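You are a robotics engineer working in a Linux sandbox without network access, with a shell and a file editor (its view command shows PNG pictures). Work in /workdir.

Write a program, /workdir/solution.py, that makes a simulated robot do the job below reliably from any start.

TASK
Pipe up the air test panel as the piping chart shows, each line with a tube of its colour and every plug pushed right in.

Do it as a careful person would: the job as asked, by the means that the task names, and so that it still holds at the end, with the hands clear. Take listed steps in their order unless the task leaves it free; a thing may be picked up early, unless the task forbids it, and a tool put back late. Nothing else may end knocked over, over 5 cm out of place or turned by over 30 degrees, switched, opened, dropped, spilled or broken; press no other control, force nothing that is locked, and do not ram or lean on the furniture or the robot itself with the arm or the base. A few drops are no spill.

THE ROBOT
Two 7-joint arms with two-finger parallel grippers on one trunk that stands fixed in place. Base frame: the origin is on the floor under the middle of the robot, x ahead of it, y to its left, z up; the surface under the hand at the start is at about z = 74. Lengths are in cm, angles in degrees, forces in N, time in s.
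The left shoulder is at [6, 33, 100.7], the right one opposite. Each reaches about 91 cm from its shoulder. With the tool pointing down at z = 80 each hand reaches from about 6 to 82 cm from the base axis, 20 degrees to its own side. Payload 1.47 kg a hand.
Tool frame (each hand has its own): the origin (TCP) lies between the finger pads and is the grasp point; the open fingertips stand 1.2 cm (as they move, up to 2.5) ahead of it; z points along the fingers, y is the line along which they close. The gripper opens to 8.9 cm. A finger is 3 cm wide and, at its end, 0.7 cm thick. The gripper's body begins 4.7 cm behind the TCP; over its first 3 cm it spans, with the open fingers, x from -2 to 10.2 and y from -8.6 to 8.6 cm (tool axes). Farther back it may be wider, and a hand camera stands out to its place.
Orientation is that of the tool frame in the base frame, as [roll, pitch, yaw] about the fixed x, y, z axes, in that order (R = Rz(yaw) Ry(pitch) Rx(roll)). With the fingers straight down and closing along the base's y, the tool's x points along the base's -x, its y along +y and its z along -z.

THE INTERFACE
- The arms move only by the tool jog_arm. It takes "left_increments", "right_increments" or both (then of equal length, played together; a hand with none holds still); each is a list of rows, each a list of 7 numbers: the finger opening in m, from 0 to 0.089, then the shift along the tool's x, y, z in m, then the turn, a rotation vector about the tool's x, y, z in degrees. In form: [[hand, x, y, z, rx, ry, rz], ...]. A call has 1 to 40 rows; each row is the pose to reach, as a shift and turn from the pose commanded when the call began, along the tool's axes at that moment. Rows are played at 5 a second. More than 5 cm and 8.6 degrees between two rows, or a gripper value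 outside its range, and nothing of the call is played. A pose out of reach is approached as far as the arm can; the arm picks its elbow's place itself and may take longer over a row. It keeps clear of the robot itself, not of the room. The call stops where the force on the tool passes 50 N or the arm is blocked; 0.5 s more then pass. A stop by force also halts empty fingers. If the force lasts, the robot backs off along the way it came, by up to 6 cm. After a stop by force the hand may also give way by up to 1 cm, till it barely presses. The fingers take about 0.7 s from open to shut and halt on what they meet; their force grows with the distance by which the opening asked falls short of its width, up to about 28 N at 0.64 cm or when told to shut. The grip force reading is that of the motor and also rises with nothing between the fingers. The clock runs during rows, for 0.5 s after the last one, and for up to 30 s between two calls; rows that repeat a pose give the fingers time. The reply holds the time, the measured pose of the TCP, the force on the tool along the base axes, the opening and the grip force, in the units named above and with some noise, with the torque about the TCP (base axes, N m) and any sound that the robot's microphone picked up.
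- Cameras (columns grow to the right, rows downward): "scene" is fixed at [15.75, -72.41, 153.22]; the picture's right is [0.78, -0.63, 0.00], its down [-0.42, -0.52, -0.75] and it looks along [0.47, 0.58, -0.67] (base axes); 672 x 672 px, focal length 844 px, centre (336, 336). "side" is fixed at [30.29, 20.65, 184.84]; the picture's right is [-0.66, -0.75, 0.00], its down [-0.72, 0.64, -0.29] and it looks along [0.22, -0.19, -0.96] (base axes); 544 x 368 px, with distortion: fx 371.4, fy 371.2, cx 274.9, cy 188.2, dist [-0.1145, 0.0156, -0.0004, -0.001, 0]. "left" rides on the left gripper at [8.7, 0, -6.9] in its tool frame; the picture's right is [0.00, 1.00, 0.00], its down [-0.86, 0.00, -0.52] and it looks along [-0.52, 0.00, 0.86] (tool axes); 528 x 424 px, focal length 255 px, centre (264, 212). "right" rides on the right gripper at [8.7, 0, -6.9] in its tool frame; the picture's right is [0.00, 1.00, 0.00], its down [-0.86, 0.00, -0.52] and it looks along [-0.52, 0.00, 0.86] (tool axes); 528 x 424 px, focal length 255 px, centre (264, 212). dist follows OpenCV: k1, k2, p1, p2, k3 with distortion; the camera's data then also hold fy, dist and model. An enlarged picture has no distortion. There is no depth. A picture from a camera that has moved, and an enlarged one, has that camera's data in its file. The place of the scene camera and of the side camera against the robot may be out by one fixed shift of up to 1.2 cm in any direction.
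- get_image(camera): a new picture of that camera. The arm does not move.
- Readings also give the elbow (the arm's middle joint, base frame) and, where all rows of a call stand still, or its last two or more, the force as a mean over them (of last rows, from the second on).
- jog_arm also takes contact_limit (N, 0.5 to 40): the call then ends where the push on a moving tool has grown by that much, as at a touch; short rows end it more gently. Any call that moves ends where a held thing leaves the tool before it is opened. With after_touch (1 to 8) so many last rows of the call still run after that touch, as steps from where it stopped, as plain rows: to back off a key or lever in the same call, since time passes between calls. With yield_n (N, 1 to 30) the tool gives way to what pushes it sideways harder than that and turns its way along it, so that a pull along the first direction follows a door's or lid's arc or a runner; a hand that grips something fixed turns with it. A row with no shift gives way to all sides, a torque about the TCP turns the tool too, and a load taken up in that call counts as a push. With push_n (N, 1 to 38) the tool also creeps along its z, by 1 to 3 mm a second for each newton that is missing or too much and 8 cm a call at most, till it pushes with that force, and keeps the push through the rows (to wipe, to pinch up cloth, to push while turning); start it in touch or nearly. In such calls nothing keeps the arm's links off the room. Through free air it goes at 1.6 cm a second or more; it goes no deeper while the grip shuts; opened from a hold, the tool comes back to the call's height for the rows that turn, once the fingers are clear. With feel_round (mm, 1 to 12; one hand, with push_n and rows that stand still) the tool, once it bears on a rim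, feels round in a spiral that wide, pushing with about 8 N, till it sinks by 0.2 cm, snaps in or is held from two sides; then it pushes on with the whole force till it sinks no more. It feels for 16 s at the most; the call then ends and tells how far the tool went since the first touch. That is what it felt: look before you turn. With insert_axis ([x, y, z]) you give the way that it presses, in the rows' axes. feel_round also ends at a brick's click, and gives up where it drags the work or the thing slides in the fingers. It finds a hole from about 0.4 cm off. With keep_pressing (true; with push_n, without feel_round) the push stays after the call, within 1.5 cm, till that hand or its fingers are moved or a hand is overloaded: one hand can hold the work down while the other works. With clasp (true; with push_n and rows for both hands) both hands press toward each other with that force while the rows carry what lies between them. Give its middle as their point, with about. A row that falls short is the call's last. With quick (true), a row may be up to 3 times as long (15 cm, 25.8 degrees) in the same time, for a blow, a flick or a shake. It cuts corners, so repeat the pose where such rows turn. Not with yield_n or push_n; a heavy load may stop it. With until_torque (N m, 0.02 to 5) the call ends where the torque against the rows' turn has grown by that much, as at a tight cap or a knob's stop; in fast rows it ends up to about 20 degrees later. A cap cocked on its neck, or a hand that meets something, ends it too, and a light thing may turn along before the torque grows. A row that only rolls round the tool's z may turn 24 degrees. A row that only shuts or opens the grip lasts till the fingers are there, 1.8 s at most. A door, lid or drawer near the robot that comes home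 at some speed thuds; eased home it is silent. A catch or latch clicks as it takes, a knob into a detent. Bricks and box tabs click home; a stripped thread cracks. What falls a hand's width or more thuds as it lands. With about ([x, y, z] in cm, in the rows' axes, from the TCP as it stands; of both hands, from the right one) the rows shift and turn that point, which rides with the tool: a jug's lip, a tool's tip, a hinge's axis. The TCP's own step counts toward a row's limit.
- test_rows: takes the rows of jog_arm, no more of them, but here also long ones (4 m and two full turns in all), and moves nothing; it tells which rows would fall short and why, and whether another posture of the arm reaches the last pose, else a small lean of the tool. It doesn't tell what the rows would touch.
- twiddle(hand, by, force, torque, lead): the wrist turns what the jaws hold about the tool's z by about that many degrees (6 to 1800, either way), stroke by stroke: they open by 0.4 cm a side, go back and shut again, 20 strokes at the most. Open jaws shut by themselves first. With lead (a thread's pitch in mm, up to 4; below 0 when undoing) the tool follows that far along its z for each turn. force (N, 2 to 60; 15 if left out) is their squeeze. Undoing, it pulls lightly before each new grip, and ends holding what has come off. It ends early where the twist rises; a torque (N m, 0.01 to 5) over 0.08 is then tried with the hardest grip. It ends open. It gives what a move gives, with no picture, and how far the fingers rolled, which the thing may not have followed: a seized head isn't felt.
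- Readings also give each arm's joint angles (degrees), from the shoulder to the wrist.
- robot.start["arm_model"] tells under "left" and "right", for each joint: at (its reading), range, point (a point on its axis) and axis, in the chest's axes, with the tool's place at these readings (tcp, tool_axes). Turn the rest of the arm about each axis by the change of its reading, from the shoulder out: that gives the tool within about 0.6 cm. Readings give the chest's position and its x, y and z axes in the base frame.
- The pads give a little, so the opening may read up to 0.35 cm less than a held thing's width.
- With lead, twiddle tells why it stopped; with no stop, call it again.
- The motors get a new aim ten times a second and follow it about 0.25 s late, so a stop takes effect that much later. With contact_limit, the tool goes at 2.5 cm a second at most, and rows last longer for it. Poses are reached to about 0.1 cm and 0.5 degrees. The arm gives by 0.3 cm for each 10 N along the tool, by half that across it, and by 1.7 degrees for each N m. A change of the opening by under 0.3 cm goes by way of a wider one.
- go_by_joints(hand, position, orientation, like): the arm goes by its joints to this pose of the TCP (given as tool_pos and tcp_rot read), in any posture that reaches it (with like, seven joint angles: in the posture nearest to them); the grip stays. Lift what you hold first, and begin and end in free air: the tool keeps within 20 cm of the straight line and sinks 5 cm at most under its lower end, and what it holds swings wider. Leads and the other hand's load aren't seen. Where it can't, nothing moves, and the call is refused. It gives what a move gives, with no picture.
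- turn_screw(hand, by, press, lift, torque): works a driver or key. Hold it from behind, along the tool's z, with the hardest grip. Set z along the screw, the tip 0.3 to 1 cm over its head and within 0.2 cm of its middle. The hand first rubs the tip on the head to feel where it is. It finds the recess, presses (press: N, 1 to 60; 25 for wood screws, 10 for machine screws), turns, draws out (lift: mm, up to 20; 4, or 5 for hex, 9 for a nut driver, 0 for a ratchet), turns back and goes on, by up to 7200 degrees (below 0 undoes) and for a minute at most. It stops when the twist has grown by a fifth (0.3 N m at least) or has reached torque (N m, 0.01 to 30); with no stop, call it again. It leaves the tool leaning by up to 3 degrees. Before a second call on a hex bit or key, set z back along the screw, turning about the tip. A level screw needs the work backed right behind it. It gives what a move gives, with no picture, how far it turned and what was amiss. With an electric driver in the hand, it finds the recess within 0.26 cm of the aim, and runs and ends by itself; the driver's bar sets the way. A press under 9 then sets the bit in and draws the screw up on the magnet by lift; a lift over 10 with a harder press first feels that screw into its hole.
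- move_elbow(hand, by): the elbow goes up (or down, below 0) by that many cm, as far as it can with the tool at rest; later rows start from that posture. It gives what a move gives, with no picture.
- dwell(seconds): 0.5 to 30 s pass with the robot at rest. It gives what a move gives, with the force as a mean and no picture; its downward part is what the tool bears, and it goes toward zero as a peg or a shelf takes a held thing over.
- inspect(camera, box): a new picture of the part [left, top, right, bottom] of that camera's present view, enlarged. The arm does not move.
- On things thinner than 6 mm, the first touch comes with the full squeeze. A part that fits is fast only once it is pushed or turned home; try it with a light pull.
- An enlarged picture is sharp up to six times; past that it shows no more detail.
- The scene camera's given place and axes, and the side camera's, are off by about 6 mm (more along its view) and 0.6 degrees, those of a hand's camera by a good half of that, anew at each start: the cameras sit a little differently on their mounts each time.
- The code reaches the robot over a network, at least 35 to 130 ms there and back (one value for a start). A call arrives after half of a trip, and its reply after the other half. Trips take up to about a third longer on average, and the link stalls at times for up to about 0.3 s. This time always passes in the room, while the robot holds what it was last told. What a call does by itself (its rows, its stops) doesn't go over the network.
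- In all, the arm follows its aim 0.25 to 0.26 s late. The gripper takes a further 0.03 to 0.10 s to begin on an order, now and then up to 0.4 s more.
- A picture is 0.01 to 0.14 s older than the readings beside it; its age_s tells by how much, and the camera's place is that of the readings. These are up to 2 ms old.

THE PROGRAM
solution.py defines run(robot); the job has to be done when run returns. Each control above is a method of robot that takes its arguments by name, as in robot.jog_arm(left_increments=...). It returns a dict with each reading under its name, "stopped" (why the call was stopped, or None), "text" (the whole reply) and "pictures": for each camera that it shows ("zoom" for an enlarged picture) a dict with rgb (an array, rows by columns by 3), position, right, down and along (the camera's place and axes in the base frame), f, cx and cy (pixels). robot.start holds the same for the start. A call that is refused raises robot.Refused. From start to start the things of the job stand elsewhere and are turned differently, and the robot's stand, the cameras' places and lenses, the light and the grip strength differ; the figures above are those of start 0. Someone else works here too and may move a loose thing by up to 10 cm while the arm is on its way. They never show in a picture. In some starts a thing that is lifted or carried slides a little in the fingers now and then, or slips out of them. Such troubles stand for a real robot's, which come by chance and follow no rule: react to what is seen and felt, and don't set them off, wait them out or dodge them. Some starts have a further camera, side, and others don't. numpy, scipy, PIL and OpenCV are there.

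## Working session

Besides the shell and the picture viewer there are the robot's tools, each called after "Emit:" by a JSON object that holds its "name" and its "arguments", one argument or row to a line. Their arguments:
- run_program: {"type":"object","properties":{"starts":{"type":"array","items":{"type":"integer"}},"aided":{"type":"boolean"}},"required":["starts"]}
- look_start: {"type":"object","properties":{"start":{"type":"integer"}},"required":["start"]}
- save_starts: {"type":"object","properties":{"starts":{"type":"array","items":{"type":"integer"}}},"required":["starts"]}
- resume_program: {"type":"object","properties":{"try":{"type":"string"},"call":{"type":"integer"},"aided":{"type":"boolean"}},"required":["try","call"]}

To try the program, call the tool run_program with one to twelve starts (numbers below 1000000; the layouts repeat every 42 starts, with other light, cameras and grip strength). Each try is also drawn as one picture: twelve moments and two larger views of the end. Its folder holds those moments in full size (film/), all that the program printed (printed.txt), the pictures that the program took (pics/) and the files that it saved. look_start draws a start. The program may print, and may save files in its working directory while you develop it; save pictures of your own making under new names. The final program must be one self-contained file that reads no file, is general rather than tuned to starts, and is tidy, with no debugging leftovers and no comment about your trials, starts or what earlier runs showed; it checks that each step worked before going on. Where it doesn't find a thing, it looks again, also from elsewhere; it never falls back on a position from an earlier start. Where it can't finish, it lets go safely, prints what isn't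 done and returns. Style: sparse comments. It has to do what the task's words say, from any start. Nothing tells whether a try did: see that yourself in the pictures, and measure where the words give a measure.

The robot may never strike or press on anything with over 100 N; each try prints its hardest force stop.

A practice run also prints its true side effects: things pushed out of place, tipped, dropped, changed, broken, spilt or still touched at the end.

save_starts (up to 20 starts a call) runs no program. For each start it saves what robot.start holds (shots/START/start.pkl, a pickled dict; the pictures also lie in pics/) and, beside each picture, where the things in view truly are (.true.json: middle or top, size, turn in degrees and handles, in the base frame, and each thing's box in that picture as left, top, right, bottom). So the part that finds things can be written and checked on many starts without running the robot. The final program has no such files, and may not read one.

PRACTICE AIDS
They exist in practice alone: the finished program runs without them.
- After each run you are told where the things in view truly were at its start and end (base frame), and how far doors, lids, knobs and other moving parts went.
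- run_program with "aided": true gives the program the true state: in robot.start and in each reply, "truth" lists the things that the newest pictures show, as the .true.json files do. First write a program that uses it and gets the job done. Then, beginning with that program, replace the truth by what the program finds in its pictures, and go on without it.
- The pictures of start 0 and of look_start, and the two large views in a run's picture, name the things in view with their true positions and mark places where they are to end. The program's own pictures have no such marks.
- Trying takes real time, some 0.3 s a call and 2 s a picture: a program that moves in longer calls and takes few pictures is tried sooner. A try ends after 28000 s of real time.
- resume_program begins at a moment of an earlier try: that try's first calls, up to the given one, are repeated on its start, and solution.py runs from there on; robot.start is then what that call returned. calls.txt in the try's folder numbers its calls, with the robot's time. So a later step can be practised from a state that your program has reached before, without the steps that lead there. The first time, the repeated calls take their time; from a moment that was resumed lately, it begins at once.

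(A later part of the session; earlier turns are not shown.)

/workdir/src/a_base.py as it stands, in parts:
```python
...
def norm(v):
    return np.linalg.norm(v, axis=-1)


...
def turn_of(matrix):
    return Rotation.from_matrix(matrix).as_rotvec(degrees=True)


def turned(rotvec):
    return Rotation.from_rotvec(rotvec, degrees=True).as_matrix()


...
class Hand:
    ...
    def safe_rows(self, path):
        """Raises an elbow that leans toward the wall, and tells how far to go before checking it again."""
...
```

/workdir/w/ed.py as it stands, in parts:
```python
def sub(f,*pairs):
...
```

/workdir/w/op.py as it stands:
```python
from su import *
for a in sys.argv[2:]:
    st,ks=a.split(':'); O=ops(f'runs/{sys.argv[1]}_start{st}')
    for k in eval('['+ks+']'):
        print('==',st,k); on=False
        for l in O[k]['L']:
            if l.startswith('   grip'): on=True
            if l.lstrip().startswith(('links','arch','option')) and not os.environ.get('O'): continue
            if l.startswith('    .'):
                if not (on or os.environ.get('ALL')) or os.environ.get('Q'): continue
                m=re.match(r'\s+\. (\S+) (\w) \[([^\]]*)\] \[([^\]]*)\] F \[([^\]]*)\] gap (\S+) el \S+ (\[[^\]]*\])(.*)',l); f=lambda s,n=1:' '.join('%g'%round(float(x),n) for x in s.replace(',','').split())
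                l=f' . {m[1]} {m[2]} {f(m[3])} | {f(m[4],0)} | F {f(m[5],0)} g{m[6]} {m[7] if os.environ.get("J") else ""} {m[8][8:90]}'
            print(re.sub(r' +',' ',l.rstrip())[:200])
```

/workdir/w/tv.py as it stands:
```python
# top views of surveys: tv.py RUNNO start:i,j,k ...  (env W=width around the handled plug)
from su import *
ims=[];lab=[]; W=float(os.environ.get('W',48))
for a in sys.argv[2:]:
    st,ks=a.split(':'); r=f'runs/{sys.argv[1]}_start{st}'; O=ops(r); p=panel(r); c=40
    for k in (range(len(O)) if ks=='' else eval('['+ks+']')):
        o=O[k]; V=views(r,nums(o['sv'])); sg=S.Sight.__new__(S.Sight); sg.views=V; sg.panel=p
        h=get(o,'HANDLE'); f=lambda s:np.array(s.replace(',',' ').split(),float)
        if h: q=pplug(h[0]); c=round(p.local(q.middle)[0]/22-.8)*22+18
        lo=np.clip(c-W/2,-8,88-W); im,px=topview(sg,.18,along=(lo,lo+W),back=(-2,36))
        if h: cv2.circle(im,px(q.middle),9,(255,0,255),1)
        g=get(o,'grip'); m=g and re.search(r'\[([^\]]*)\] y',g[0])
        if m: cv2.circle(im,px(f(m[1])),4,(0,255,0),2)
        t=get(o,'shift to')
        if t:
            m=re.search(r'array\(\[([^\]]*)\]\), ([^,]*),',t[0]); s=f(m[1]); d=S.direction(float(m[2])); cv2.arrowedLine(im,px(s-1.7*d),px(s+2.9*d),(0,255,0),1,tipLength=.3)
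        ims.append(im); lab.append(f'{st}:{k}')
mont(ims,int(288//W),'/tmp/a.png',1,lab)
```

```bash
cd /workdir && sed -n 420,520p src/e_job.py; cat w/ed.py; cat mk; ls w
```

```text
        if not insertion.succeeds():
            raise Setback("the plug did not go in")
        log('   PLUGGED', move.port)  #DBG
        self.doubtful = not insertion.snapped()
        if self.doubtful:
            self.silent.add(move.port)
        release(hand, guard=None)

    def lift(self, plan, move, grip, insertion):
        """Raises the plug. A loose tube is hung up, after it is drawn out from under the piped ones."""
        hand, start = grip.hand, grip.pos + grip.entry
        top = insertion.pose(0, 0, HANG_HEIGHT if move.first else CARRY_HEIGHT)[0][2]
        way = [hand.within_reach(vec(*start[:2], top), grip.rot)]
        middles = [(line.left + line.right) / 2 for line in plan.done if line.encloses(grip.point + grip.entry)]
        if move.first and middles:
            along = self.panel.local(grip.point + grip.entry)[0]
            along += np.clip(np.mean(middles) - along, -5, 5)
            way = [(start + 5.5 * UP, grip.rot), insertion.pose(along, 1, 10, 30), insertion.pose(along, -2, 16, 45),
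                   hand.within_reach(*insertion.pose(along, 4, HANG_HEIGHT))]
        if not lead(grip, way_out(grip) + way):
            self.failed.append(grip.point)
            if hand.pos[2] > start[2] + 5.5:
                lead(grip, [(start + 5.5 * UP, grip.rot)])
            raise Setback("the tube caught as it was lifted")

    def lay_tube(self, move, hand, insertion):
        """Lowers the hanging tube so that its free end comes to lie in the open, on top of the rest."""
        log('   LAY', move.lay, self.panel.local(move.landings()[move.lay, 1])[:2], move.plug.mate and round(move.side * (move.plug.mate.middle - move.plug.middle) @ move.plug.axes[:, 1], 1))  #DBG
        high, low = (hand.within_reach(insertion.pose(PORTS[move.port] - move.side * aside, back, height)[0],
                                       euler("z", move.side * turn) @ insertion.rot)
                     for (aside, back, turn), height in zip(move.LAYS[move.lay][:2], (HANG_HEIGHT, 12)))
        self.make_way(hand, high[0], low[0])
        halfway = hand.within_reach((hand.pos + high[0]) / 2, insertion.rot)
        if not (hand.follow([halfway, high], step=2.5, hold=3) and hand.move(*low, step=1.5)):
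            raise Setback("the hand was stopped on the way")

    def push_again(self, plan, hand, line, port, out):
        log('RESEAT', port, out)  #DBG
        self.silent.discard(port)
        self.pushes[port] += 1
        if self.pushes[port] > 3:
            line.filled.remove(port)
            raise Stuck(f"the plug in {port} does not stay in")
        plug = line.seated(port)
        plug.place(np.r_[plug.point(-out), plug.pose[3:]])
        grip = Grip(plan, hand, "sleeve", -0.3, plug.point(-0.3), plug.yaw, TILT)
        with suppress(Setback):
            take(grip)
            Insertion(self.panel, grip, plug, port).push_home()
        if hand.gap < 0.3:
            line.filled.remove(port)
        release(hand)

    def put_back(self, plan, move, grip):
        """Lays down whatever the fingers still hold, and lifts the hand clear."""
        hand = grip.hand
        if hand.opening < 0.3 < hand.gap and hand.pos[2] > grip.pos[2] + 1:
            way, grip.target = [], (grip.pos + grip.entry + 0.3 * UP, grip.rot)
            if norm((hand.pos - grip.target[0])[:2]) > 3 and hand.pos[2] > self.panel.table + PORT_HEIGHT + 1:
                Rests(plan, move).aim(grip, hand.pos)
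                drawn = hand.pos - self.panel.inward * max(0, 6 - self.panel.local(hand.pos)[1])
                height = max(hand.pos[2], self.panel.table + CARRY_HEIGHT + 2)
                way = [(drawn, hand.aim_rot), (vec(*drawn[:2], height), hand.aim_rot),
                       (vec(*grip.target[0][:2], height), grip.target[1])]
            hand.follow(way + [grip.target], step=1.0, contact_limit=8)
        release(hand)

    def withdraw(self):
        """Lets go, and takes both hands up and away from the panel."""
        for hand in sorted(self.hands, key=lambda hand: hand.pos[2]):
            if hand.pos[2] < TABLE_Z + 16:
                release(hand)
            if self.panel:
                with suppress(Stuck):
                    hand.travel(vec(36, 28 * hand.sign, 108), attitude())


CAP = 2000  #DBG
def truth_near(view, point):  #DBG
    near = [t for t in view.truth or [] if t['name'].endswith('plug') and norm(vec(*t['centre']) - point) < 2.5]  #DBG
    return [(t['name'], t['centre'], t['yaw'], t.get('tilt')) for t in sorted(near, key=lambda t: norm(vec(*t['centre']) - point))[:1]]  #DBG
def held(hand, tag, tip):  #DBG
    v = hand.picture([176, 175, 352, 316])  #DBG
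    log('   HELD', tag, v.n, 'tip', hand.pos + hand.rot @ tip, truth_near(v, hand.pos + hand.rot @ vec(0.8, 0, 2.6)))  #DBG
def run(robot):
    LOG.extend([open('log.txt', 'w'), open('views.pkl', 'wb')])  #DBG
    job = Piping(robot)
    try:
        job.work()
    except (Stuck, robot.Refused) as reason:
        print("Stopped:", reason)
    finally:
        if job.panel: job.survey()  #DBG
        job.withdraw()
    filled = [port for line in job.lines for port in line.filled]
    missing = [f"{colour} tube into {port}" for colour, *ports in CHART for port in ports if port not in filled]
    print("Not done: " + ", ".join(missing) if missing else "All seven lines are piped.")
def sub(f,*pairs):
    f='/workdir/src/'+{'a':'a_base','b':'b_panel','c':'c_sight','d':'d_grip','e':'e_job'}[f]+'.py'
    s=open(f).read()
    for a,b in zip(pairs[::2],pairs[1::2]):
        if isinstance(a,tuple):
            assert s.count(a[0])==1,(s.count(a[0]),a[0])
            i=s.index(a[0]); j=s.index(a[1],i+1); s=s[:i]+b+s[j:]
        else:
            assert s.count(a)==1,(s.count(a),a)
            s=s.replace(a,b)
    open(f,'w').write(s)
#!/bin/bash
cd /workdir; cat src/*.py > solution.py; python3 -m py_compile solution.py
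a.png
b.png
ba.py
c.png
cl.py
d.py
det.py
e.py
ed.py
edge.py
el.py
gs.py
kin.py
la.py
lib0.py
mont.py
nu.py
off.py
op.py
sb.py
se.py
su.py
t.py
tv.py
u.py
```

```bash
cd /workdir && ./py w/su.py 'runs/023*' | cut -c1-900
```

```text
569 991.6 OK 0:OUT1 1:IN 2:OPEN2 3:C 4:SHUT2 5:D 6:E^0 7:AIR 8:CUP0 9:VAC^ 10:B0 11:DOWN^ 12:UP~tu 13:UP0 14:A 15:-
612 944.7 OK 0:OUT1 1:IN 2:C0 3:OPEN 4:D2 5:SHUT 6:E0 7:AIR 8:CUP0(n14) 9:VAC^ 10:DOWN0(n25) 11:B^ 12:UP^0 13:A^ 14:-
655 995.9 OK 0:AIR1 1:E 2:SHUT0(n16) 3:D 4:OUT2 5:IN 6:OPEN0 7:C~tu 8:C 9:CUP0 10:VAC^ 11:B0 12:DOWN 13:UP^0[ELBOW] 14:A 15:-
698 984.1 OK 0:C1[lower end] 1:OPEN 2:SHUT0 3:D 4:AIR0 5:E^ 6:OUT1[thud] 7:IN[thud] 8:CUP0 9:VAC^(n16) 10:DOWN0 11:B 12:UP~tu 13:UP0 14:A 15:-
741 1688.9 OK 0:AIR2[lower end] 1:E(n14)[lower end] 2:SHUT^0 3:D 4:OPEN~tu 5:OPEN~st[lower end] 6:CUP!on_something[lower end] 7:CUP~tu 8:DOWN~st[lower end] 9:OUT2[ELBOW] 10:IN[ELBOW] 11:DOWN0[ELBOW] 12:B(n20)(nosnap)[RESEAT] 13:A~tu[ELBOW] 14:A2(n18)[ELBOW] 15:UP~tu 16:UP[ELBOW] 17:OPEN~st[lower end] 18:CUP~st 19:C~st 20:OPEN0[lower end] 21:CUP0 22:C~tu!on_something 23:VAC~tu!on_something 24:VAC~tu 25:VAC~tu 26:C~tu!on_something 27:VAC^ 28:C 29:-
784 1357.8 OK 0:C1[lower end] 1:OPEN 2:D2 3:SHUT 4:AIR0(n20) 5:E^ 6:CUP0 7:VAC~tu[HOOKED] 8:VAC~tu[HOOKED] 9:VAC^!was_lifted[HOOKED] 10:VAC~tu 11:OUT1[ELBOW] 12:IN[ELBOW] 13:DOWN~st[ELBOW] 14:DOWN0(n22)[ELBOW] 15:B~tu[ELBOW] 16:B[ELBOW] 17:A^2[ELBOW] 18:UP[ELBOW] 19:VAC^!on_something[HOOKED] 20:VAC~tu 21:VAC^ 22:-
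827 1862.6 OK 0:AIR0 1:E 2:OUT2 3:IN 4:OPEN0 5:C 6:CUP0 7:VAC 8:DOWN0 9:B~tu[HOOKED] 10:B^!on_something 11:B^!on_something 12:B^!on_something 13:B^!on_something 14:UP~tu 15:UP0 16:A 17:B^!on_something 18:B^!on_something 19:B^!on_something 20:B^!on_something 21:B^!on_something 22:B^!on_something 23:B^!on_something 24:B!was_seen 25:B^!on_something 26:B^!on_something[HOOKED] 27:B~tu 28:B^!on_something 29:B^!the_sleeve[HOOKED] 30:B^!on_something 31:B^!on_something 32:B^!on_something 33:B^!on_something 34:B^!on_something 35:B^!on_something 36:B^!on_something 37:B~tu 38:B(n15) 39:SHUT~tu 40:SHUT0 41:D~tu 42:D^(n17)(nosnap)[RESEAT] 43:-
870 1066.7 OK 0:OUT2[lower end] 1:IN 2:DOWN0 3:B 4:D~tu 5:C0 6:OPEN 7:E0 8:AIR^ 9:SHUT0 10:D~tu 11:D^ 12:CUP~tu 13:CUP0 14:VAC^ 15:UP~tu 16:UP0 17:A 18:-
913 1290.2 OK 0:AIR0 1:E 2:SHUT~tu 3:OUT!go_in2(n40)(nosnap)[EMPTY] 4:SHUT~tu 5:OPEN0(n24)(nosnap)[RESEAT] 6:C~st 7:C 8:OUT2 9:IN 10:DOWN~st 11:DOWN0 12:B 13:SHUT0 14:D 15:CUP0 16:VAC~tu 17:VAC^ 18:UP^0 19:A 20:-
956 1113.0 OK 0:OPEN0 1:C 2:IN1 3:OUT 4:D2(n14) 5:SHUT 6:E0 7:AIR^(n14) 8:CUP~tu 9:CUP0 10:VAC^!the_sleeve(n14)[RESEAT] 11:DOWN~tu 12:DOWN0[ELBOW] 13:B 14:UP~tu 15:UP0 16:A 17:-
1001 952.5 OK 0:C0[lower end] 1:OPEN 2:SHUT0 3:D 4:E0 5:AIR(n14) 6:CUP0 7:VAC^ 8:DOWN2 9:B 10:IN0 11:OUT 12:UP^0 13:A 14:-
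1044 1289.3 OK 0:AIR2(n14) 1:E 2:SHUT0 3:D 4:OPEN^0(n22) 5:C~tu 6:C 7:CUP0(n19) 8:VAC^!the_way 9:VAC^!the_plug[HOOKED] 10:VAC^!the_sleeve[HOOKED] 11:VAC^!the_plug[HOOKED] 12:VAC^!the_plug[HOOKED] 13:B1 14:DOWN 15:OUT1 16:IN~st 17:IN 18:UP0 19:A^ 20:VAC~tu 21:VAC^ 22:-
```

```bash
cd /workdir && ./py - <<'EOF'
from ed import sub
sub('a',
('    def follow(self, poses, opening=None', '            rows = [[self.opening / 100'),
'''    def path_through(self, poses, step):
        path, (pos, rot) = [], (self.aim_pos, self.aim_rot)
        for to_pos, to_rot in poses:
            turn = turn_of(to_rot @ rot.T)
            count = int(max(norm(to_pos - pos) / step, norm(turn) / 7.5)) + 1
            path += [(pos + (to_pos - pos) * k / count, turned(turn * k / count) @ rot)
                     for k in range(1, count + 1)]
            pos, rot = to_pos, to_rot
        return path

    def follow(self, poses, opening=None, step=3.0, hold=0, free=True, **options):
        """Jogs through (position, rotation) poses; False if the arm was stopped on the way."""
        if opening is not None:
            self.opening = opening
        poses = poses + poses[-1:] * hold
        while poses:
            path = self.path_through(poses, step)
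            count = self.safe_rows(path[:40])
            part, poses = path[:count], path[count:]
''')
EOF
./mk; Q=1 O=1 ./py w/op.py 023 827:8,9,10,11,12,13,17,27,37 | cut -c1-260
```

```text
== 827 8
 arch ('REGULATOR OUT', 'VALVE IN') 1.5
 arch ('VALVE C', 'GATE OPEN') 1.6
 arch ('VALVE E', 'EJECTOR AIR') 3.3
 arch ('CUP', 'EJECTOR VAC') 1.0
 links <white [54.22 37.79 74.68] y22.4 p0.0 L0.95> [1.0, 18.6]
 links <white [55.99 33.34 74.68] y22.7 p0.0 L0.92> [0.9, 52.7]
 links <white [43.95 27.49 74.68] y-153.0 p0.0 L0.47> [71.4, 53.8]
 links <blue [62.39 28.97 74.68] y-31.0 p0.0 L1.00> [449.5, 576.7, 2.4, 16.0]
 links <blue [62.13 -0.5 74.68] y-33.6 p0.0 L0.93> [867.0, 0.9, 556.2, 579.7]
 links <blue [61.02 -2.27 74.68] y-23.0 p0.0 L0.91> [893.2, 1.0, 571.3, 603.8]
 links <blue [59.96 24.86 74.68] y-29.6 p0.0 L0.84> [1.8, 825.4, 1002.7, 36.0]
 links <blue [57.41 26.74 74.68] y153.0 p0.0 L0.45> [110.2, 361.5, 477.9, 97.3]
 option 0.4 <blue [62.39 28.97 74.68] y-31.0 p0.0 L1.00> PRESS DOWN (10.2, array([1.73, 6.48, 7.06])) <sleeve DIRECT left [62.13 29.13 74.68] y-31 t15.0 open2.9 a-0.3 rooms[1.95 1.95] entry[0. 0.] c1.
 option 1.8 <blue [61.02 -2.27 74.68] y-23.0 p0.0 L0.91> GATE SHUT (10.2, array([ 6.6 , 11.81, 12.12])) <sleeve DIRECT right [61.02 -2.27 74.68] y-23 t30.0 open2.3 a0.0 rooms[0.33 1.95] entry[ 2.1 -1.
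 option 5.6 <white [54.22 37.79 74.68] y22.4 p0.0 L0.95> PRESS UP (15.5, array([0. , 0.03, 0.09])) <sleeve DIRECT left [53.94 37.68 74.68] y22 t15.0 open2.9 a-0.3 rooms[1.95 1.95] entry[0. 0.] c1.0>
 option 11.1 <blue [59.96 24.86 74.68] y-29.6 p0.0 L0.84> VALVE B (18.4, array([ 9.95, 13.23, 13.29])) <sleeve DIRECT left [59.7 25.01 74.68] y-30 t15.0 open2.9 a-0.3 rooms[1.95 1.95] entry[2.05 0.56]
 option 13.1 <blue [62.13 -0.5 74.68] y-33.6 p0.0 L0.93> VALVE D (21.5, array([25.11, 27.61, 17.93])) <sleeve DIRECT right [62. -0.41 74.68] y-34 t22.0 open2.4 a-0.2 rooms[1.95 0.26] entry[ 2.08 -1.38
HANDLE 486.0 <blue [62.39 28.97 74.68] y-31.0 p0.0 L1.00> PRESS DOWN left tries 0
CLOSE [65, 64, 63] [62.39 28.97 74.68]
 fitted <blue [62.5 28.98 74.68] y-30.2 p-0.0 L1.00> [('blue plug', [63.0, 28.6, 74.7], -120.0, 90)]
 direct <sleeve DIRECT left [62.24 29.13 74.68] y-30 t15.0 open2.9 a-0.3 rooms[1.95 1.95] entry[0. 0.] c1.2>
 grip <sleeve DIRECT left [62.24 29.13 74.68] y-30 t15.0 open2.9 a-0.3 rooms[1.95 1.95] entry[0. 0.] c1.2>
 down [ 0.21 -0.16 0.21] [ 0.06 0.3 -0.13]
 pinched 1.38
 gap 1.38
 LAY 0 (24.000000000000004, 14.500000000000002) 4.8
 HELD ready 66 tip [70.01 35.52 78.66] [('blue plug', [67.8, 35.6, 78.7], -91.0, 90)]
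 nudge [-0.3 0.17 0.04] [-0.36 0.1 -0.18] 1.38 snapsnap
 nudge [-0.34 0.08 0.05] [ 0.01 -0.1 -0.4 ] 1.38 snapsnap
 nudge [ 0.33 -0. -0.03] [-0.58 0.79 0.01] 1.38 snapsnap
 nudge [ 0.47 0.01 -0.03] [-4.56 1.01 1.18] 1.38 snapsnap
 nudge [ 0.9 -0. -0.04] [-3.77 1.52 -0.04] 1.38 snapsnap
 nudge [ 0.99 -0.04 -0.18] [-7.29 0.86 1.28] 1.38 snapsnap
 nudge [ 1.15 -0.05 -0.23] [-13.94 0.27 1.58] 1.38 snapsnap
 nudge [ 1.42 -0.03 -0.22] [-14.77 0.92 -0.29] 1.38 snapsnap
 nudge [ 1.41 -0.03 -0.05] [ 2. 0.52 -3.54] 1.38 snapsnap
 nudge [ 1.41 -0.02 -0.02] [ 5.12 0.85 -3.16] 1.38 snapsnap
 PUSHED snap True depth 1.42 pull -5.1 [ 1.41 -0.02 -0.02]
 nudge [ 1.4 -0.02 -0.04] [-2.01 1.55 -0.44] 1.38 snapsnap
 PLUGGED PRESS DOWN
== 827 9
 arch ('REGULATOR OUT', 'VALVE IN') 1.8
 arch ('VALVE C', 'GATE OPEN') 1.6
 arch ('VALVE E', 'EJECTOR AIR') 3.0
 arch ('CUP', 'EJECTOR VAC') 1.0
 links <white [54.22 37.82 74.68] y21.9 p0.0 L0.95> [1.6]
 links <white [56.03 33.37 74.68] y23.7 p0.0 L0.95> [1.6]
 links <blue [68.77 23.98 74.68] y-39.7 p0.0 L1.00> [818.6, 948.0, 2.1]
 links <blue [62.13 -0.5 74.68] y-33.6 p0.0 L0.93> [667.7, 0.8, 1584.3]
 links <blue [61.03 -2.28 74.68] y-23.0 p0.0 L0.90> [855.1, 0.9, 1763.6]
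 links <blue PRESS DOWN y-0.1 p0.0 L1.00> [2.0, 776.3, 955.7]
 option -14.2 <blue [68.77 23.98 74.68] y-39.7 p0.0 L1.00> VALVE B 0 None
 option 0.3 <white [54.22 37.82 74.68] y21.9 p0.0 L0.95> PRESS UP (1.9, array([1.86, 5.34, 5.48])) <sleeve DIRECT left [53.94 37.71 74.68] y22 t15.0 open2.9 a-0.3 rooms[1.95 1.95] entry[0. 0.] c1.0>
 option 6.4 <white [56.03 33.37 74.68] y23.7 p0.0 L0.95> VALVE A (7.3, array([18.52, 17.56, 7.27])) <sleeve DIRECT left [55.75 33.25 74.68] y24 t15.0 open2.9 a-0.3 rooms[1.95 1.95] entry[-1.12 0.06] c
HANDLE 603.2 <blue [68.77 23.98 74.68] y-39.7 p0.0 L1.00> VALVE B left tries 0
CLOSE [71, 70, 69] [68.77 23.98 74.68]
 fitted <blue [68.84 23.97 74.68] y-38.7 p-0.0 L1.00> [('blue plug', [69.3, 23.5, 74.7], -130.0, 90)]
 direct None
CLOSE [74, 73, 72] [55.31 23.83 74.48]
 other <tube shift left [55.28 23.8 74.28] y12 t0.0 open2.1 a-14.7 rooms[1.95 1.95] entry[0. 0.] c3.3>
 grip <tube shift left [55.28 23.8 74.28] y12 t0.0 open2.1 a-14.7 rooms[1.95 1.95] entry[0. 0.] c3.3>
 down [ 0.02 -0.04 -0.07] [ 0.2 -0.2 -0.5]
 pinched 0.58
 gap 0.58
 shift to [51.71 24.28 76.68] (array([65.1 , 26.49, 74.68]), -30.051644281222828, 0.3333333333333333, 1.0962527978854433)
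 HOOKED [ 0. 0.5 -0.1]
== 827 10
 arch ('REGULATOR OUT', 'VALVE IN') 1.7
 arch ('VALVE C', 'GATE OPEN') 1.7
 arch ('VALVE E', 'EJECTOR AIR') 3.1
 arch ('CUP', 'EJECTOR VAC') 1.0
 links <white [56.13 33.35 74.68] y23.4 p0.0 L0.95> [1.1]
 links <white [54.29 37.79 74.68] y21.6 p0.0 L0.95> [1.1]
 links <blue [62.13 -0.53 74.68] y-33.6 p0.0 L0.93> [0.9, 1183.1, 1496.6, 1654.8]
 links <blue [61.03 -2.28 74.68] y-23.7 p0.0 L0.89> [0.9, 1219.2, 1537.2, 1761.0]
 links <blue [65.29 33.62 74.68] y16.0 p0.0 L0.87> [654.8, 772.5, 5.5, 5.0]
 links <blue [67.81 35.85 74.68] y6.1 p0.0 L0.39> [645.2, 763.1, 3.1, 6.9]
 links <blue PRESS DOWN y-0.1 p0.0 L1.00> [639.2, 758.9, 4.5, 8.3]
 option -14.2 <blue [65.29 33.62 74.68] y16.0 p0.0 L0.87> VALVE B 0 <sleeve DIRECT left [65. 33.54 74.68] y16 t15.0 open2.3 a-0.3 rooms[0.38 1.95] entry[0. 0.] c8.7>
 option 0.3 <white [54.29 37.79 74.68] y21.6 p0.0 L0.95> PRESS UP (1.9, array([1.86, 5.34, 5.48])) <sleeve DIRECT left [54.01 37.68 74.68] y22 t15.0 open2.9 a-0.3 rooms[1.95 1.95] entry[0. 0.] c1.0>
 option 6.5 <white [56.13 33.35 74.68] y23.4 p0.0 L0.95> VALVE A (7.3, array([18.61, 17.98, 7.33])) <sleeve DIRECT left [55.85 33.23 74.68] y23 t15.0 open2.9 a-0.3 rooms[1.95 1.95] entry[-0.86 0.72] c
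HANDLE 639.8 <blue [65.29 33.62 74.68] y16.0 p0.0 L0.87> VALVE B left tries 1
CLOSE [80, 79, 78] [65.29 33.62 74.68]
 fitted <blue [65.26 33.67 74.68] y15.4 p-0.0 L0.84> [('blue plug', [65.8, 33.8, 74.7], -74.0, 90)]
 direct <sleeve DIRECT left [64.97 33.59 74.68] y15 t15.0 open2.9 a-0.3 rooms[1.95 1.95] entry[ 0.4 -1.45] c2.0>
 grip <sleeve DIRECT left [64.97 33.59 74.68] y15 t15.0 open2.9 a-0.3 rooms[1.95 1.95] entry[ 0.4 -1.45] c2.0>
 down [-0.09 0.16 0.99] [ 0.7 -1.7 1. ]
SETBACK <run_path>.Setback: a finger landed on something
== 827 11
 arch ('REGULATOR OUT', 'VALVE IN') 1126.5
 arch ('VALVE C', 'GATE OPEN') 3.1
 arch ('VALVE E', 'EJECTOR AIR') 5.8
 arch ('CUP', 'EJECTOR VAC') 1.0
 links <white [54.78 35.21 74.68] y32.8 p0.0 L0.95> [0.9]
 links <white [53.85 37.68 74.68] y23.0 p0.0 L0.95> [0.9]
 links <blue [61.93 -0.56 74.68] y-35.0 p0.0 L1.00> [0.9, 1290.6, 1839.6]
 links <blue [60.84 -2.3 74.68] y-23.0 p0.0 L0.97> [0.8, 1309.5, 1883.8]
 links <blue [63.94 35.24 74.68] y9.0 p0.0 L0.71> [885.4, 1018.2, 2.5]
 links <blue PRESS DOWN y-0.1 p0.0 L1.00> [871.6, 1002.4, 4.5]
 option -9.5 <blue [63.94 35.24 74.68] y9.0 p0.0 L0.71> VALVE B 0 <sleeve DIRECT left [63.15 35.12 74.68] y9 t15.0 open2.3 a-0.8 rooms[0.42 1.95] entry[0. 0.] c8.8>
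 option 0.4 <white [53.85 37.68 74.68] y23.0 p0.0 L0.95> PRESS UP (1.9, array([1.86, 5.34, 5.48])) <sleeve DIRECT left [53.57 37.56 74.68] y23 t15.0 open2.4 a-0.3 rooms[1.95 1.02] entry[0. 0.] c1.2>
 option 3.2 <white [54.78 35.21 74.68] y32.8 p0.0 L0.95> VALVE A (4.7, array([16. , 15.37, 4.72])) <sleeve DIRECT left [54.53 35.05 74.68] y33 t15.0 open2.5 a-0.3 rooms[1.19 1.95] entry[0. 0.] c1.2>
HANDLE 667.9 <blue [63.94 35.24 74.68] y9.0 p0.0 L0.71> VALVE B left tries 2
CLOSE [86, 85, 84] [63.94 35.24 74.68]
 fitted <blue [63.98 35.25 74.68] y11.0 p-0.0 L0.78> [('blue plug', [64.6, 35.3, 74.7], -79.0, 90)]
 direct <sleeve DIRECT left [63.68 35.19 74.68] y11 t15.0 open2.9 a-0.3 rooms[1.95 1.95] entry[-0.78 1.38] c2.2>
 grip <sleeve DIRECT left [63.68 35.19 74.68] y11 t15.0 open2.9 a-0.3 rooms[1.95 1.95] entry[-0.78 1.38] c2.2>
 down [-0.04 -0.05 0.97] [-1.4 2.6 0.8]
SETBACK <run_path>.Setback: a finger landed on something
== 827 12
 arch ('REGULATOR OUT', 'VALVE IN') 1.8
 arch ('VALVE C', 'GATE OPEN') 1.8
 arch ('VALVE E', 'EJECTOR AIR') 16.1
 arch ('CUP', 'EJECTOR VAC') 10.2
 links <white [54.81 35.2 74.68] y33.0 p0.0 L0.95> [105.5]
 links <white [53.88 37.64 74.68] y23.0 p0.0 L0.94> [102.9]
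 links <blue [61.03 -2.33 74.68] y-23.0 p0.0 L0.87> [0.9, 1216.6, 546.6, 1653.2]
 links <blue [62.11 -0.58 74.68] y-34.2 p0.0 L0.83> [0.9, 1168.6, 520.7, 1516.9]
 links <blue [65.19 33.87 74.68] y30.2 p0.0 L0.41> [692.4, 571.3, 17.8, 5.6]
 links <blue [59.11 26.68 74.68] y90.2 p0.0 L0.39> [516.5, 395.0, 20.8, 12.0]
 links <blue PRESS DOWN y-0.1 p0.0 L1.00> [683.5, 562.9, 4.4, 8.5]
 option -0.9 <blue [65.19 33.87 74.68] y30.2 p0.0 L0.41> VALVE B 0 <sleeve DIRECT left [64.93 33.72 74.68] y30 t15.0 open2.9 a-0.3 rooms[1.95 1.95] entry[0. 0.] c4.2>
 option 0.3 <white [53.88 37.64 74.68] y23.0 p0.0 L0.94> PRESS UP (1.9, array([1.86, 5.34, 5.48])) <sleeve DIRECT left [53.61 37.53 74.68] y23 t15.0 open2.5 a-0.3 rooms[1.95 1.2 ] entry[0. 0.] c1.1>
 option 3.9 <white [54.81 35.2 74.68] y33.0 p0.0 L0.95> VALVE A (5.3, array([16. , 15.37, 5.32])) <sleeve DIRECT left [54.56 35.04 74.68] y33 t15.0 open2.5 a-0.3 rooms[1.22 1.95] entry[0. 0.] c1.2>
HANDLE 698.0 <blue [65.19 33.87 74.68] y30.2 p0.0 L0.41> VALVE B left tries 3
CLOSE [92, 91, 90] [65.19 33.87 74.68]
 fitted <blue [65.33 33.79 74.68] y24.8 p-0.0 L0.78> [('blue plug', [65.9, 34.0, 74.7], -65.0, 90)]
 direct <sleeve DIRECT left [65.05 33.66 74.68] y25 t15.0 open2.9 a-0.3 rooms[1.95 1.95] entry[ 0.63 -1.36] c5.1>
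 grip <sleeve DIRECT left [65.05 33.66 74.68] y25 t15.0 open2.9 a-0.3 rooms[1.95 1.95] entry[ 0.63 -1.36] c5.1>
 down [-0.15 0.02 1.01] [-0.6 -1.8 0.5]
SETBACK <run_path>.Setback: a finger landed on something
== 827 13
 arch ('REGULATOR OUT', 'VALVE IN') 7.1
 arch ('VALVE C', 'GATE OPEN') 1.6
 arch ('VALVE E', 'EJECTOR AIR') 3.3
 arch ('CUP', 'EJECTOR VAC') 1.2
 links <white [54.71 35.54 74.68] y33.3 p0.0 L0.95> [103.0, 1904.0]
 links <white [53.85 37.7 74.68] y23.0 p0.0 L0.95> [101.5, 1581.4]
 links <white [61.24 -2.18 74.68] y61.6 p0.0 L0.46> [2395.3, 2720.1]
 links <blue [61.91 -0.56 74.68] y-34.4 p0.0 L0.92> [0.9, 1248.4, 1749.0]
 links <blue [61.06 -2.33 74.68] y-23.4 p0.0 L0.80> [1.0, 1286.9, 1799.1]
 links <blue [63.94 35.04 74.68] y18.4 p0.0 L0.66> [721.7, 851.5, 3.4]
 links <blue PRESS DOWN y-0.1 p0.0 L1.00> [703.5, 832.4, 4.2]
 option -0.7 <blue [63.94 35.04 74.68] y18.4 p0.0 L0.66> VALVE B 0 <sleeve DIRECT left [63.65 34.94 74.68] y18 t15.0 open2.3 a-0.3 rooms[0.35 1.95] entry[0. 0.] c12.1>
 option 2.6 <white [53.85 37.7 74.68] y23.0 p0.0 L0.95> PRESS UP (1.9, array([1.86, 5.34, 5.48])) <sleeve DIRECT left [53.57 37.59 74.68] y23 t15.0 open2.4 a-0.3 rooms[1.95 0.69] entry[0. 0.] c4.9>
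 option 3.6 <white [54.71 35.54 74.68] y33.3 p0.0 L0.95> VALVE A (4.5, array([16. , 14.84, 4.46])) <sleeve DIRECT left [54.04 35.1 74.68] y33 t15.0 open2.3 a-0.8 rooms[0.88 1.95] entry[0. 0.] c3.3>
HANDLE 728.3 <blue [63.94 35.04 74.68] y18.4 p0.0 L0.66> VALVE B left tries 4
CLOSE [98, 97, 96] [63.94 35.04 74.68]
 fitted <blue [64.02 35.05 74.68] y21.4 p-0.0 L0.82> [('blue plug', [64.6, 35.2, 74.7], -69.0, 90)]
 direct <sleeve DIRECT left [63.74 34.94 74.68] y21 t15.0 open2.9 a-0.3 rooms[1.95 1.95] entry[-1.01 1.21] c5.3>
 grip <sleeve DIRECT left [63.74 34.94 74.68] y21 t15.0 open2.9 a-0.3 rooms[1.95 1.95] entry[-1.01 1.21] c5.3>
 down [-0.08 0.05 1.04] [-2. 1.6 1.2]
SETBACK <run_path>.Setback: a finger landed on something
== 827 17
 arch ('REGULATOR OUT', 'VALVE IN') 1.9
 arch ('PRESS UP', 'VALVE A') 1.1
 arch ('VALVE C', 'GATE OPEN') 1.5
 arch ('VALVE E', 'EJECTOR AIR') 3.2
 arch ('CUP', 'EJECTOR VAC') 1.0
 links <blue [62.13 -0.53 74.68] y-33.6 p0.0 L0.93> [0.9, 1169.4, 518.3, 1644.4]
 links <blue [61.02 -2.28 74.68] y-22.4 p0.0 L0.91> [0.9, 1212.3, 537.1, 1760.4]
 links <blue [64.9 34.02 74.68] y33.0 p0.0 L0.52> [533.6, 653.6, 19.1, 5.2]
 links <blue [59.54 26.2 74.68] y95.0 p0.0 L0.40> [411.7, 536.7, 20.8, 10.9]
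 links <blue PRESS DOWN y-0.1 p0.0 L1.00> [520.6, 641.2, 4.2, 8.6]
 option 5.7 <blue [64.9 34.02 74.68] y33.0 p0.0 L0.52> VALVE B 0 <sleeve DIRECT left [64.65 33.86 74.68] y33 t15.0 open2.9 a-0.3 rooms[1.95 1.95] entry[0. 0.] c10.2>
HANDLE 912.4 <blue [64.9 34.02 74.68] y33.0 p0.0 L0.52> VALVE B left tries 5
CLOSE [122, 121, 120] [64.9 34.02 74.68]
 fitted <blue [65.02 33.99 74.68] y30.8 p0.0 L0.63> [('blue plug', [65.5, 34.3, 74.7], -59.0, 90)]
 direct <sleeve DIRECT left [64.76 33.83 74.68] y31 t15.0 open2.9 a-0.3 rooms[1.95 1.95] entry[ 0.34 -1.54] c8.3>
 grip <sleeve DIRECT left [64.76 33.83 74.68] y31 t15.0 open2.9 a-0.3 rooms[1.95 1.95] entry[ 0.34 -1.54] c8.3>
 down [0.03 0.2 0.99] [ 0.3 -1.8 0. ]
SETBACK <run_path>.Setback: a finger landed on something
== 827 27
 arch ('REGULATOR OUT', 'VALVE IN') 7.1
 arch ('PRESS UP', 'VALVE A') 1.3
 arch ('VALVE C', 'GATE OPEN') 1.9
 arch ('VALVE E', 'EJECTOR AIR') 3.1
 arch ('CUP', 'EJECTOR VAC') 1.1
 links <blue [61.91 -0.56 74.68] y-35.0 p0.0 L0.92> [1235.8, 0.8, 1555.7, 1746.0]
 links <blue [64.25 34.59 74.68] y11.0 p0.0 L0.82> [775.2, 902.8, 5.1, 4.8]
 links <blue [61.02 -2.3 74.68] y-23.4 p0.0 L0.80> [0.9, 1280.9, 1603.1, 1799.4]
 links <blue [67.14 36.65 74.68] y2.4 p0.0 L0.40> [773.4, 4.7, 903.0, 7.9]
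 links <blue PRESS DOWN y-0.1 p0.0 L1.00> [767.2, 2.8, 895.8, 5.4]
 option 41.8 <blue [64.25 34.59 74.68] y11.0 p0.0 L0.82> VALVE B 0 <sleeve DIRECT left [63.47 34.43 74.68] y11 t15.0 open2.3 a-0.8 rooms[0.31 1.95] entry[0. 0.] c34.1>
HANDLE 1191.7 <blue [64.25 34.59 74.68] y11.0 p0.0 L0.82> VALVE B left tries 15
CLOSE [181, 180, 179] [64.25 34.59 74.68]
 fitted <blue [64.29 34.62 74.68] y10.4 p-0.0 L0.76> [('blue plug', [64.9, 34.7, 74.7], -79.0, 90)]
 direct <sleeve DIRECT left [63.5 34.47 74.68] y10 t15.0 open2.9 a-0.8 rooms[1.95 1.95] entry[-1.34 1.79] c28.5>
CLOSE [184, 183, 182] [55.97 25.34 74.48]
 other <tube shift left [60.91 33.24 76.26] y35 t0.0 open2.1 a-3.5 rooms[1.82 1.95] entry[0. 0.] c14.0>
 grip <tube shift left [60.91 33.24 76.26] y35 t0.0 open2.1 a-3.5 rooms[1.82 1.95] entry[0. 0.] c14.0>
 down [-0.14 -0.14 -0.07] [ 0.03 -0.27 -0.05]
 pinched 0.5
 gap 0.5
 shift to [60.13 30.64 75.88] (array([63.6 , 29.5 , 74.68]), -30.051644281222828, 5.791818501531051, 10.47155605365364)
== 827 37
 arch ('REGULATOR OUT', 'VALVE IN') 2.9
 arch ('PRESS UP', 'VALVE A') 2.9
 arch ('VALVE C', 'GATE OPEN') 2.2
 arch ('VALVE E', 'EJECTOR AIR') 16.4
 arch ('CUP', 'EJECTOR VAC') 9.8
 links <blue [60.99 -2.32 74.68] y-23.0 p0.0 L0.88> [0.9, 1244.0, 709.3, 1655.7]
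 links <blue [62.1 -0.58 74.68] y-33.6 p0.0 L0.85> [0.9, 1205.6, 676.6, 1529.7]
 links <blue [64.42 34.17 74.68] y8.3 p0.0 L0.64> [995.4, 869.6, 15.1, 2.7]
 links <blue [57.13 30.96 74.68] y68.3 p0.0 L0.46> [889.0, 777.3, 16.7, 8.7]
 links <blue PRESS DOWN y-0.1 p0.0 L1.00> [979.2, 853.4, 3.4, 6.2]
 option 83.7 <blue [64.42 34.17 74.68] y8.3 p0.0 L0.64> VALVE B 0 <sleeve DIRECT left [64.12 34.12 74.68] y8 t15.0 open2.9 a-0.3 rooms[1.95 1.95] entry[0. 0.] c40.1>
HANDLE 1507.9 <blue [64.42 34.17 74.68] y8.3 p0.0 L0.64> VALVE B left tries 25
CLOSE [244, 243, 242] [64.42 34.17 74.68]
 fitted <blue [64.48 34.24 74.68] y6.2 p-0.0 L0.72> [('blue plug', [65.1, 34.2, 74.7], -83.0, 90)]
 direct <sleeve DIRECT left [64.18 34.2 74.68] y6 t15.0 open2.9 a-0.3 rooms[1.95 1.95] entry[-1.71 1.83] c43.6>
CLOSE [247, 246, 245] [52.83 28.08 74.48]
 other <tube shift left [52.88 28.07 74.98] y42 t0.0 open2.1 a-13.3 rooms[1.95 1.95] entry[0. 0.] c12.5>
 grip <tube shift left [52.88 28.07 74.98] y42 t0.0 open2.1 a-13.3 rooms[1.95 1.95] entry[0. 0.] c12.5>
 down [-0.07 0.13 0.05] [0.07 0.43 0.06]
 pinched 0.53
 gap 0.53
 shift to [52.05 27.96 75.98] (array([65.1 , 29.49, 74.68]), -15.05164428122283, 8.015672699028332, 10.28584476571896)
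```

```bash
cd /workdir && ./py w/tv.py 023 827:8,9,10,27,28,38
```

```text
(no output)
```

View /tmp/a.png

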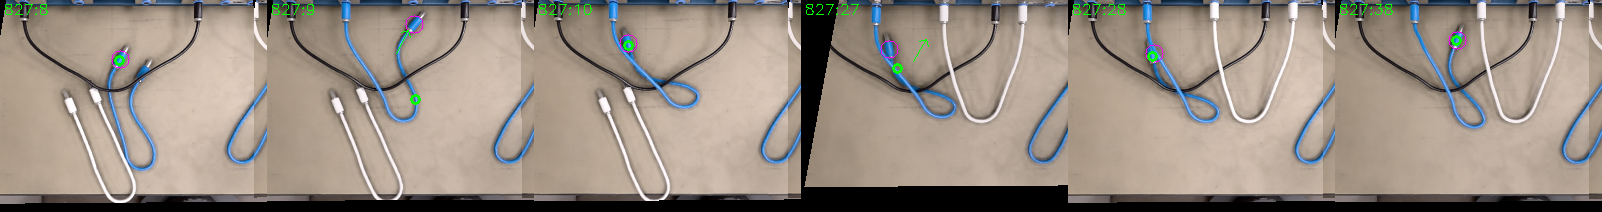

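```bash
cd /workdir && ./py w/op.py 023 827:9,10 | cut -c1-220 | grep -v links; cat w/tv.py; cat w/cl.py
```

```text
== 827 9
HANDLE 603.2 <blue [68.77 23.98 74.68] y-39.7 p0.0 L1.00> VALVE B left tries 0
CLOSE [71, 70, 69] [68.77 23.98 74.68]
 fitted <blue [68.84 23.97 74.68] y-38.7 p-0.0 L1.00> [('blue plug', [69.3, 23.5, 74.7], -130.0, 90)]
 direct None
CLOSE [74, 73, 72] [55.31 23.83 74.48]
 other <tube shift left [55.28 23.8 74.28] y12 t0.0 open2.1 a-14.7 rooms[1.95 1.95] entry[0. 0.] c3.3>
 grip <tube shift left [55.28 23.8 74.28] y12 t0.0 open2.1 a-14.7 rooms[1.95 1.95] entry[0. 0.] c3.3>
 . 617.2 l 55.4 23.8 78.4 | -180 0 12 | F 0 -1 0 g2.1
 . 619.5 l 55.3 23.8 76.5 | -180 0 12 | F 0 -0 -0 g2.1 'stopped': "stopped in row 9 (left hand): the force on the tool changed by as much
 down [ 0.02 -0.04 -0.07] [ 0.2 -0.2 -0.5]
 . 620.2 l 55.3 23.8 76.5 | -180 0 12 | F 0 0 0 g2.1
 . 622.8 l 55.4 23.8 76.5 | -180 -0 12 | F 0 0 0 g0.58
 pinched 0.58
 gap 0.58
 shift to [51.71 24.28 76.68] (array([65.1 , 26.49, 74.68]), -30.051644281222828, 0.3333333333333333, 1.0962527978854433)
 . 625.5 l 51.8 24.2 77.8 | -180 -0 21 | F 2 2 -0 g0.58
 . 626.9 l 51.8 24.3 76.6 | -180 -0 21 | F 2 1 1 g0.58
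 . 628.0 l 51.8 24.3 76.6 | -180 -0 21 | F 1 0 -0 g2.54
 . 631.9 l 51.8 24.3 85 | -180 -0 21 | F 2 -0 -0 g2.54
 . 634.6 l 51.9 24.3 89.5 | 180 -0 21 | F 0 0 -0 g8.89 'stopped': "stopped in row 4 (left hand): the force on the tool changed by as much
 HOOKED [ 0. 0.5 -0.1]
 . 636.4 l 51.8 27.3 88.8 | -180 0 21 | F -0 -0 -1 g8.89
 . 638.6 l 51.8 27.3 92.8 | -180 -0 21 | F -0 -1 -0 g8.89
 . 639.8 l 48.9 27.5 112.2 | -180 -14 0 | F 1 -0 -0 g8.89
== 827 10
HANDLE 639.8 <blue [65.29 33.62 74.68] y16.0 p0.0 L0.87> VALVE B left tries 1
CLOSE [80, 79, 78] [65.29 33.62 74.68]
 fitted <blue [65.26 33.67 74.68] y15.4 p-0.0 L0.84> [('blue plug', [65.8, 33.8, 74.7], -74.0, 90)]
 direct <sleeve DIRECT left [64.97 33.59 74.68] y15 t15.0 open2.9 a-0.3 rooms[1.95 1.95] entry[ 0.4 -1.45] c2.0>
 grip <sleeve DIRECT left [64.97 33.59 74.68] y15 t15.0 open2.9 a-0.3 rooms[1.95 1.95] entry[ 0.4 -1.45] c2.0>
 . 649.3 r 32 -36 108.1 | -180 -15 0 | F -0 -1 -0 g8.89
 . 650.4 l 64.7 31.9 85.4 | 180 -15 16 | F 1 0 0 g0.26
 . 654.3 l 64.5 33.4 79 | 180 -15 16 | F 1 -0 0 g0.26
 . 655.3 l 64.5 33.2 79.1 | 180 -15 15 | F 1 -2 0 g2.79
 . 657.3 l 64.3 33.6 77.9 | -180 -15 16 | F 1 -2 1 g2.85 'stopped': "stopped in row 7 (left hand): the force on the tool changed by as much
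 down [-0.09 0.16 0.99] [ 0.7 -1.7 1. ]
 . 658.1 l 64.2 33.6 77.9 | -180 -15 16 | F -0 -2 1 g2.85
SETBACK <run_path>.Setback: a finger landed on something
 . 659.1 l 64.2 33.7 78 | -180 -15 16 | F 0 -2 1 g2.8
 . 662.5 l 64.3 33.8 85 | -180 -15 16 | F 0 1 1 g2.88
 . 666.4 l 64.4 33.8 92.9 | -180 -15 16 | F 1 1 0 g8.87
 . 667.9 l 44.2 17.5 111.9 | 180 -16 -0 | F 0 0 0 g8.87
 . 669.1 r 44.3 -27.4 111.9 | 180 -16 0 | F 1 0 0 g8.89
# top views of surveys: tv.py RUNNO start:i,j,k ...  (env W=width around the handled plug)
from su import *
ims=[];lab=[]; W=float(os.environ.get('W',48))
for a in sys.argv[2:]:
    st,ks=a.split(':'); r=f'runs/{sys.argv[1]}_start{st}'; O=ops(r); p=panel(r); c=40
    for k in (range(len(O)) if ks=='' else eval('['+ks+']')):
        o=O[k]; V=views(r,nums(o['sv'])); sg=S.Sight.__new__(S.Sight); sg.views=V; sg.panel=p
        h=get(o,'HANDLE'); f=lambda s:np.array(s.replace(',',' ').split(),float)
        if h: q=pplug(h[0]); c=round(p.local(q.middle)[0]/22-.8)*22+18
        lo=np.clip(c-W/2,-8,88-W); im,px=topview(sg,.18,along=(lo,lo+W),back=(-2,36))
        if h: cv2.circle(im,px(q.middle),9,(255,0,255),1)
        g=get(o,'grip'); m=g and re.search(r'\[([^\]]*)\] y',g[0])
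        if m: cv2.circle(im,px(f(m[1])),4,(0,255,0),2)
        t=get(o,'shift to')
        if t:
            m=re.search(r'array\(\[([^\]]*)\]\), ([^,]*),',t[0]); s=f(m[1]); d=S.direction(float(m[2])); cv2.arrowedLine(im,px(s-1.7*d),px(s+2.9*d),(0,255,0),1,tipLength=.3)
        ims.append(im); lab.append(f'{st}:{k}')
mont(ims,int(288//W),'/tmp/a.png',1,lab)
# close views with height clouds: cl.py RUNNO start:i,j ... (env H=0: no height picture; A=1: add after picture)
from su import *
from S import *
ims=[];lab=[]; H=int(os.environ.get('H',1)); A=int(os.environ.get('A',0))
for a in sys.argv[2:]:
    st,ks=a.split(':'); r=f'runs/{sys.argv[1]}_start{st}'; O=ops(r); p=panel(r)
    for k in eval('['+ks+']'):
        o=O[k]; ns=nums(get(o,'CLOSE')[int(os.environ.get('C',-1))]); V=views(r,ns); v=V[0]; im=v.rgb[:,:,::-1].copy()
        for key,col in (('HANDLE',(0,0,255)),('fitted',(255,0,255))):
            q=pplug(get(o,key)[0]); cv2.arrowedLine(im,v.project(q.point(-1.3)).astype(int),v.project(q.point(2.9)).astype(int),col,1,tipLength=.15)
        g=get(o,'grip'); m=g and re.search(r'\[([^\]]*)\] y(\S+) t\S+ open(\S+).*entry\[([^\]]*)\]',g[0])
        if m:
            G=np.array(m[1].split(),float); Ax=heading_axes(float(m[2])); w=float(m[3])/2; E=np.r_[np.array(m[4].split(),float),0]
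            for s in (1,-1): cv2.polylines(im,[v.project(G+np.array([[-1.5,s*w,0],[1.5,s*w,0],[1.5,s*(w+.7),0],[-1.5,s*(w+.7),0]])@Ax.T).astype(np.int32)],True,(0,255,0),1)
            if norm(E): cv2.polylines(im,[v.project(G+E+3*UP+np.array([[-1.5,1.4,0],[1.5,1.4,0],[1.5,-1.4,0],[-1.5,-1.4,0]])@Ax.T).astype(np.int32)],True,(0,128,255),1)
        ims.append(im); lab.append(f'{st}:{k} z{q.middle[2]-74:.1f} p{q.pitch:.0f} L{q.likeness}')
        if H:
            c=np.concatenate(list(Sight(V,p).clouds().values())); h=np.zeros_like(im)
            col=cv2.applyColorMap(np.clip((c[:,2]-74)/6*255,0,255).astype(np.uint8)[:,None],cv2.COLORMAP_JET)[:,0]
            for px,cc in zip(v.project(c).astype(int),col): cv2.circle(h,px,2,cc.tolist(),-1)
            ims.append(h); lab.append('')
        if A: ims.append(views(r,[ns[0]+1])[0].rgb[:,:,::-1].copy()); lab.append('')
mont(ims,6,'/tmp/a.png',float(os.environ.get('Z',.55)),lab)
```

```bash
cd /workdir && ./py w/cl.py 023 827:9,10
```

```text
(no output)
```

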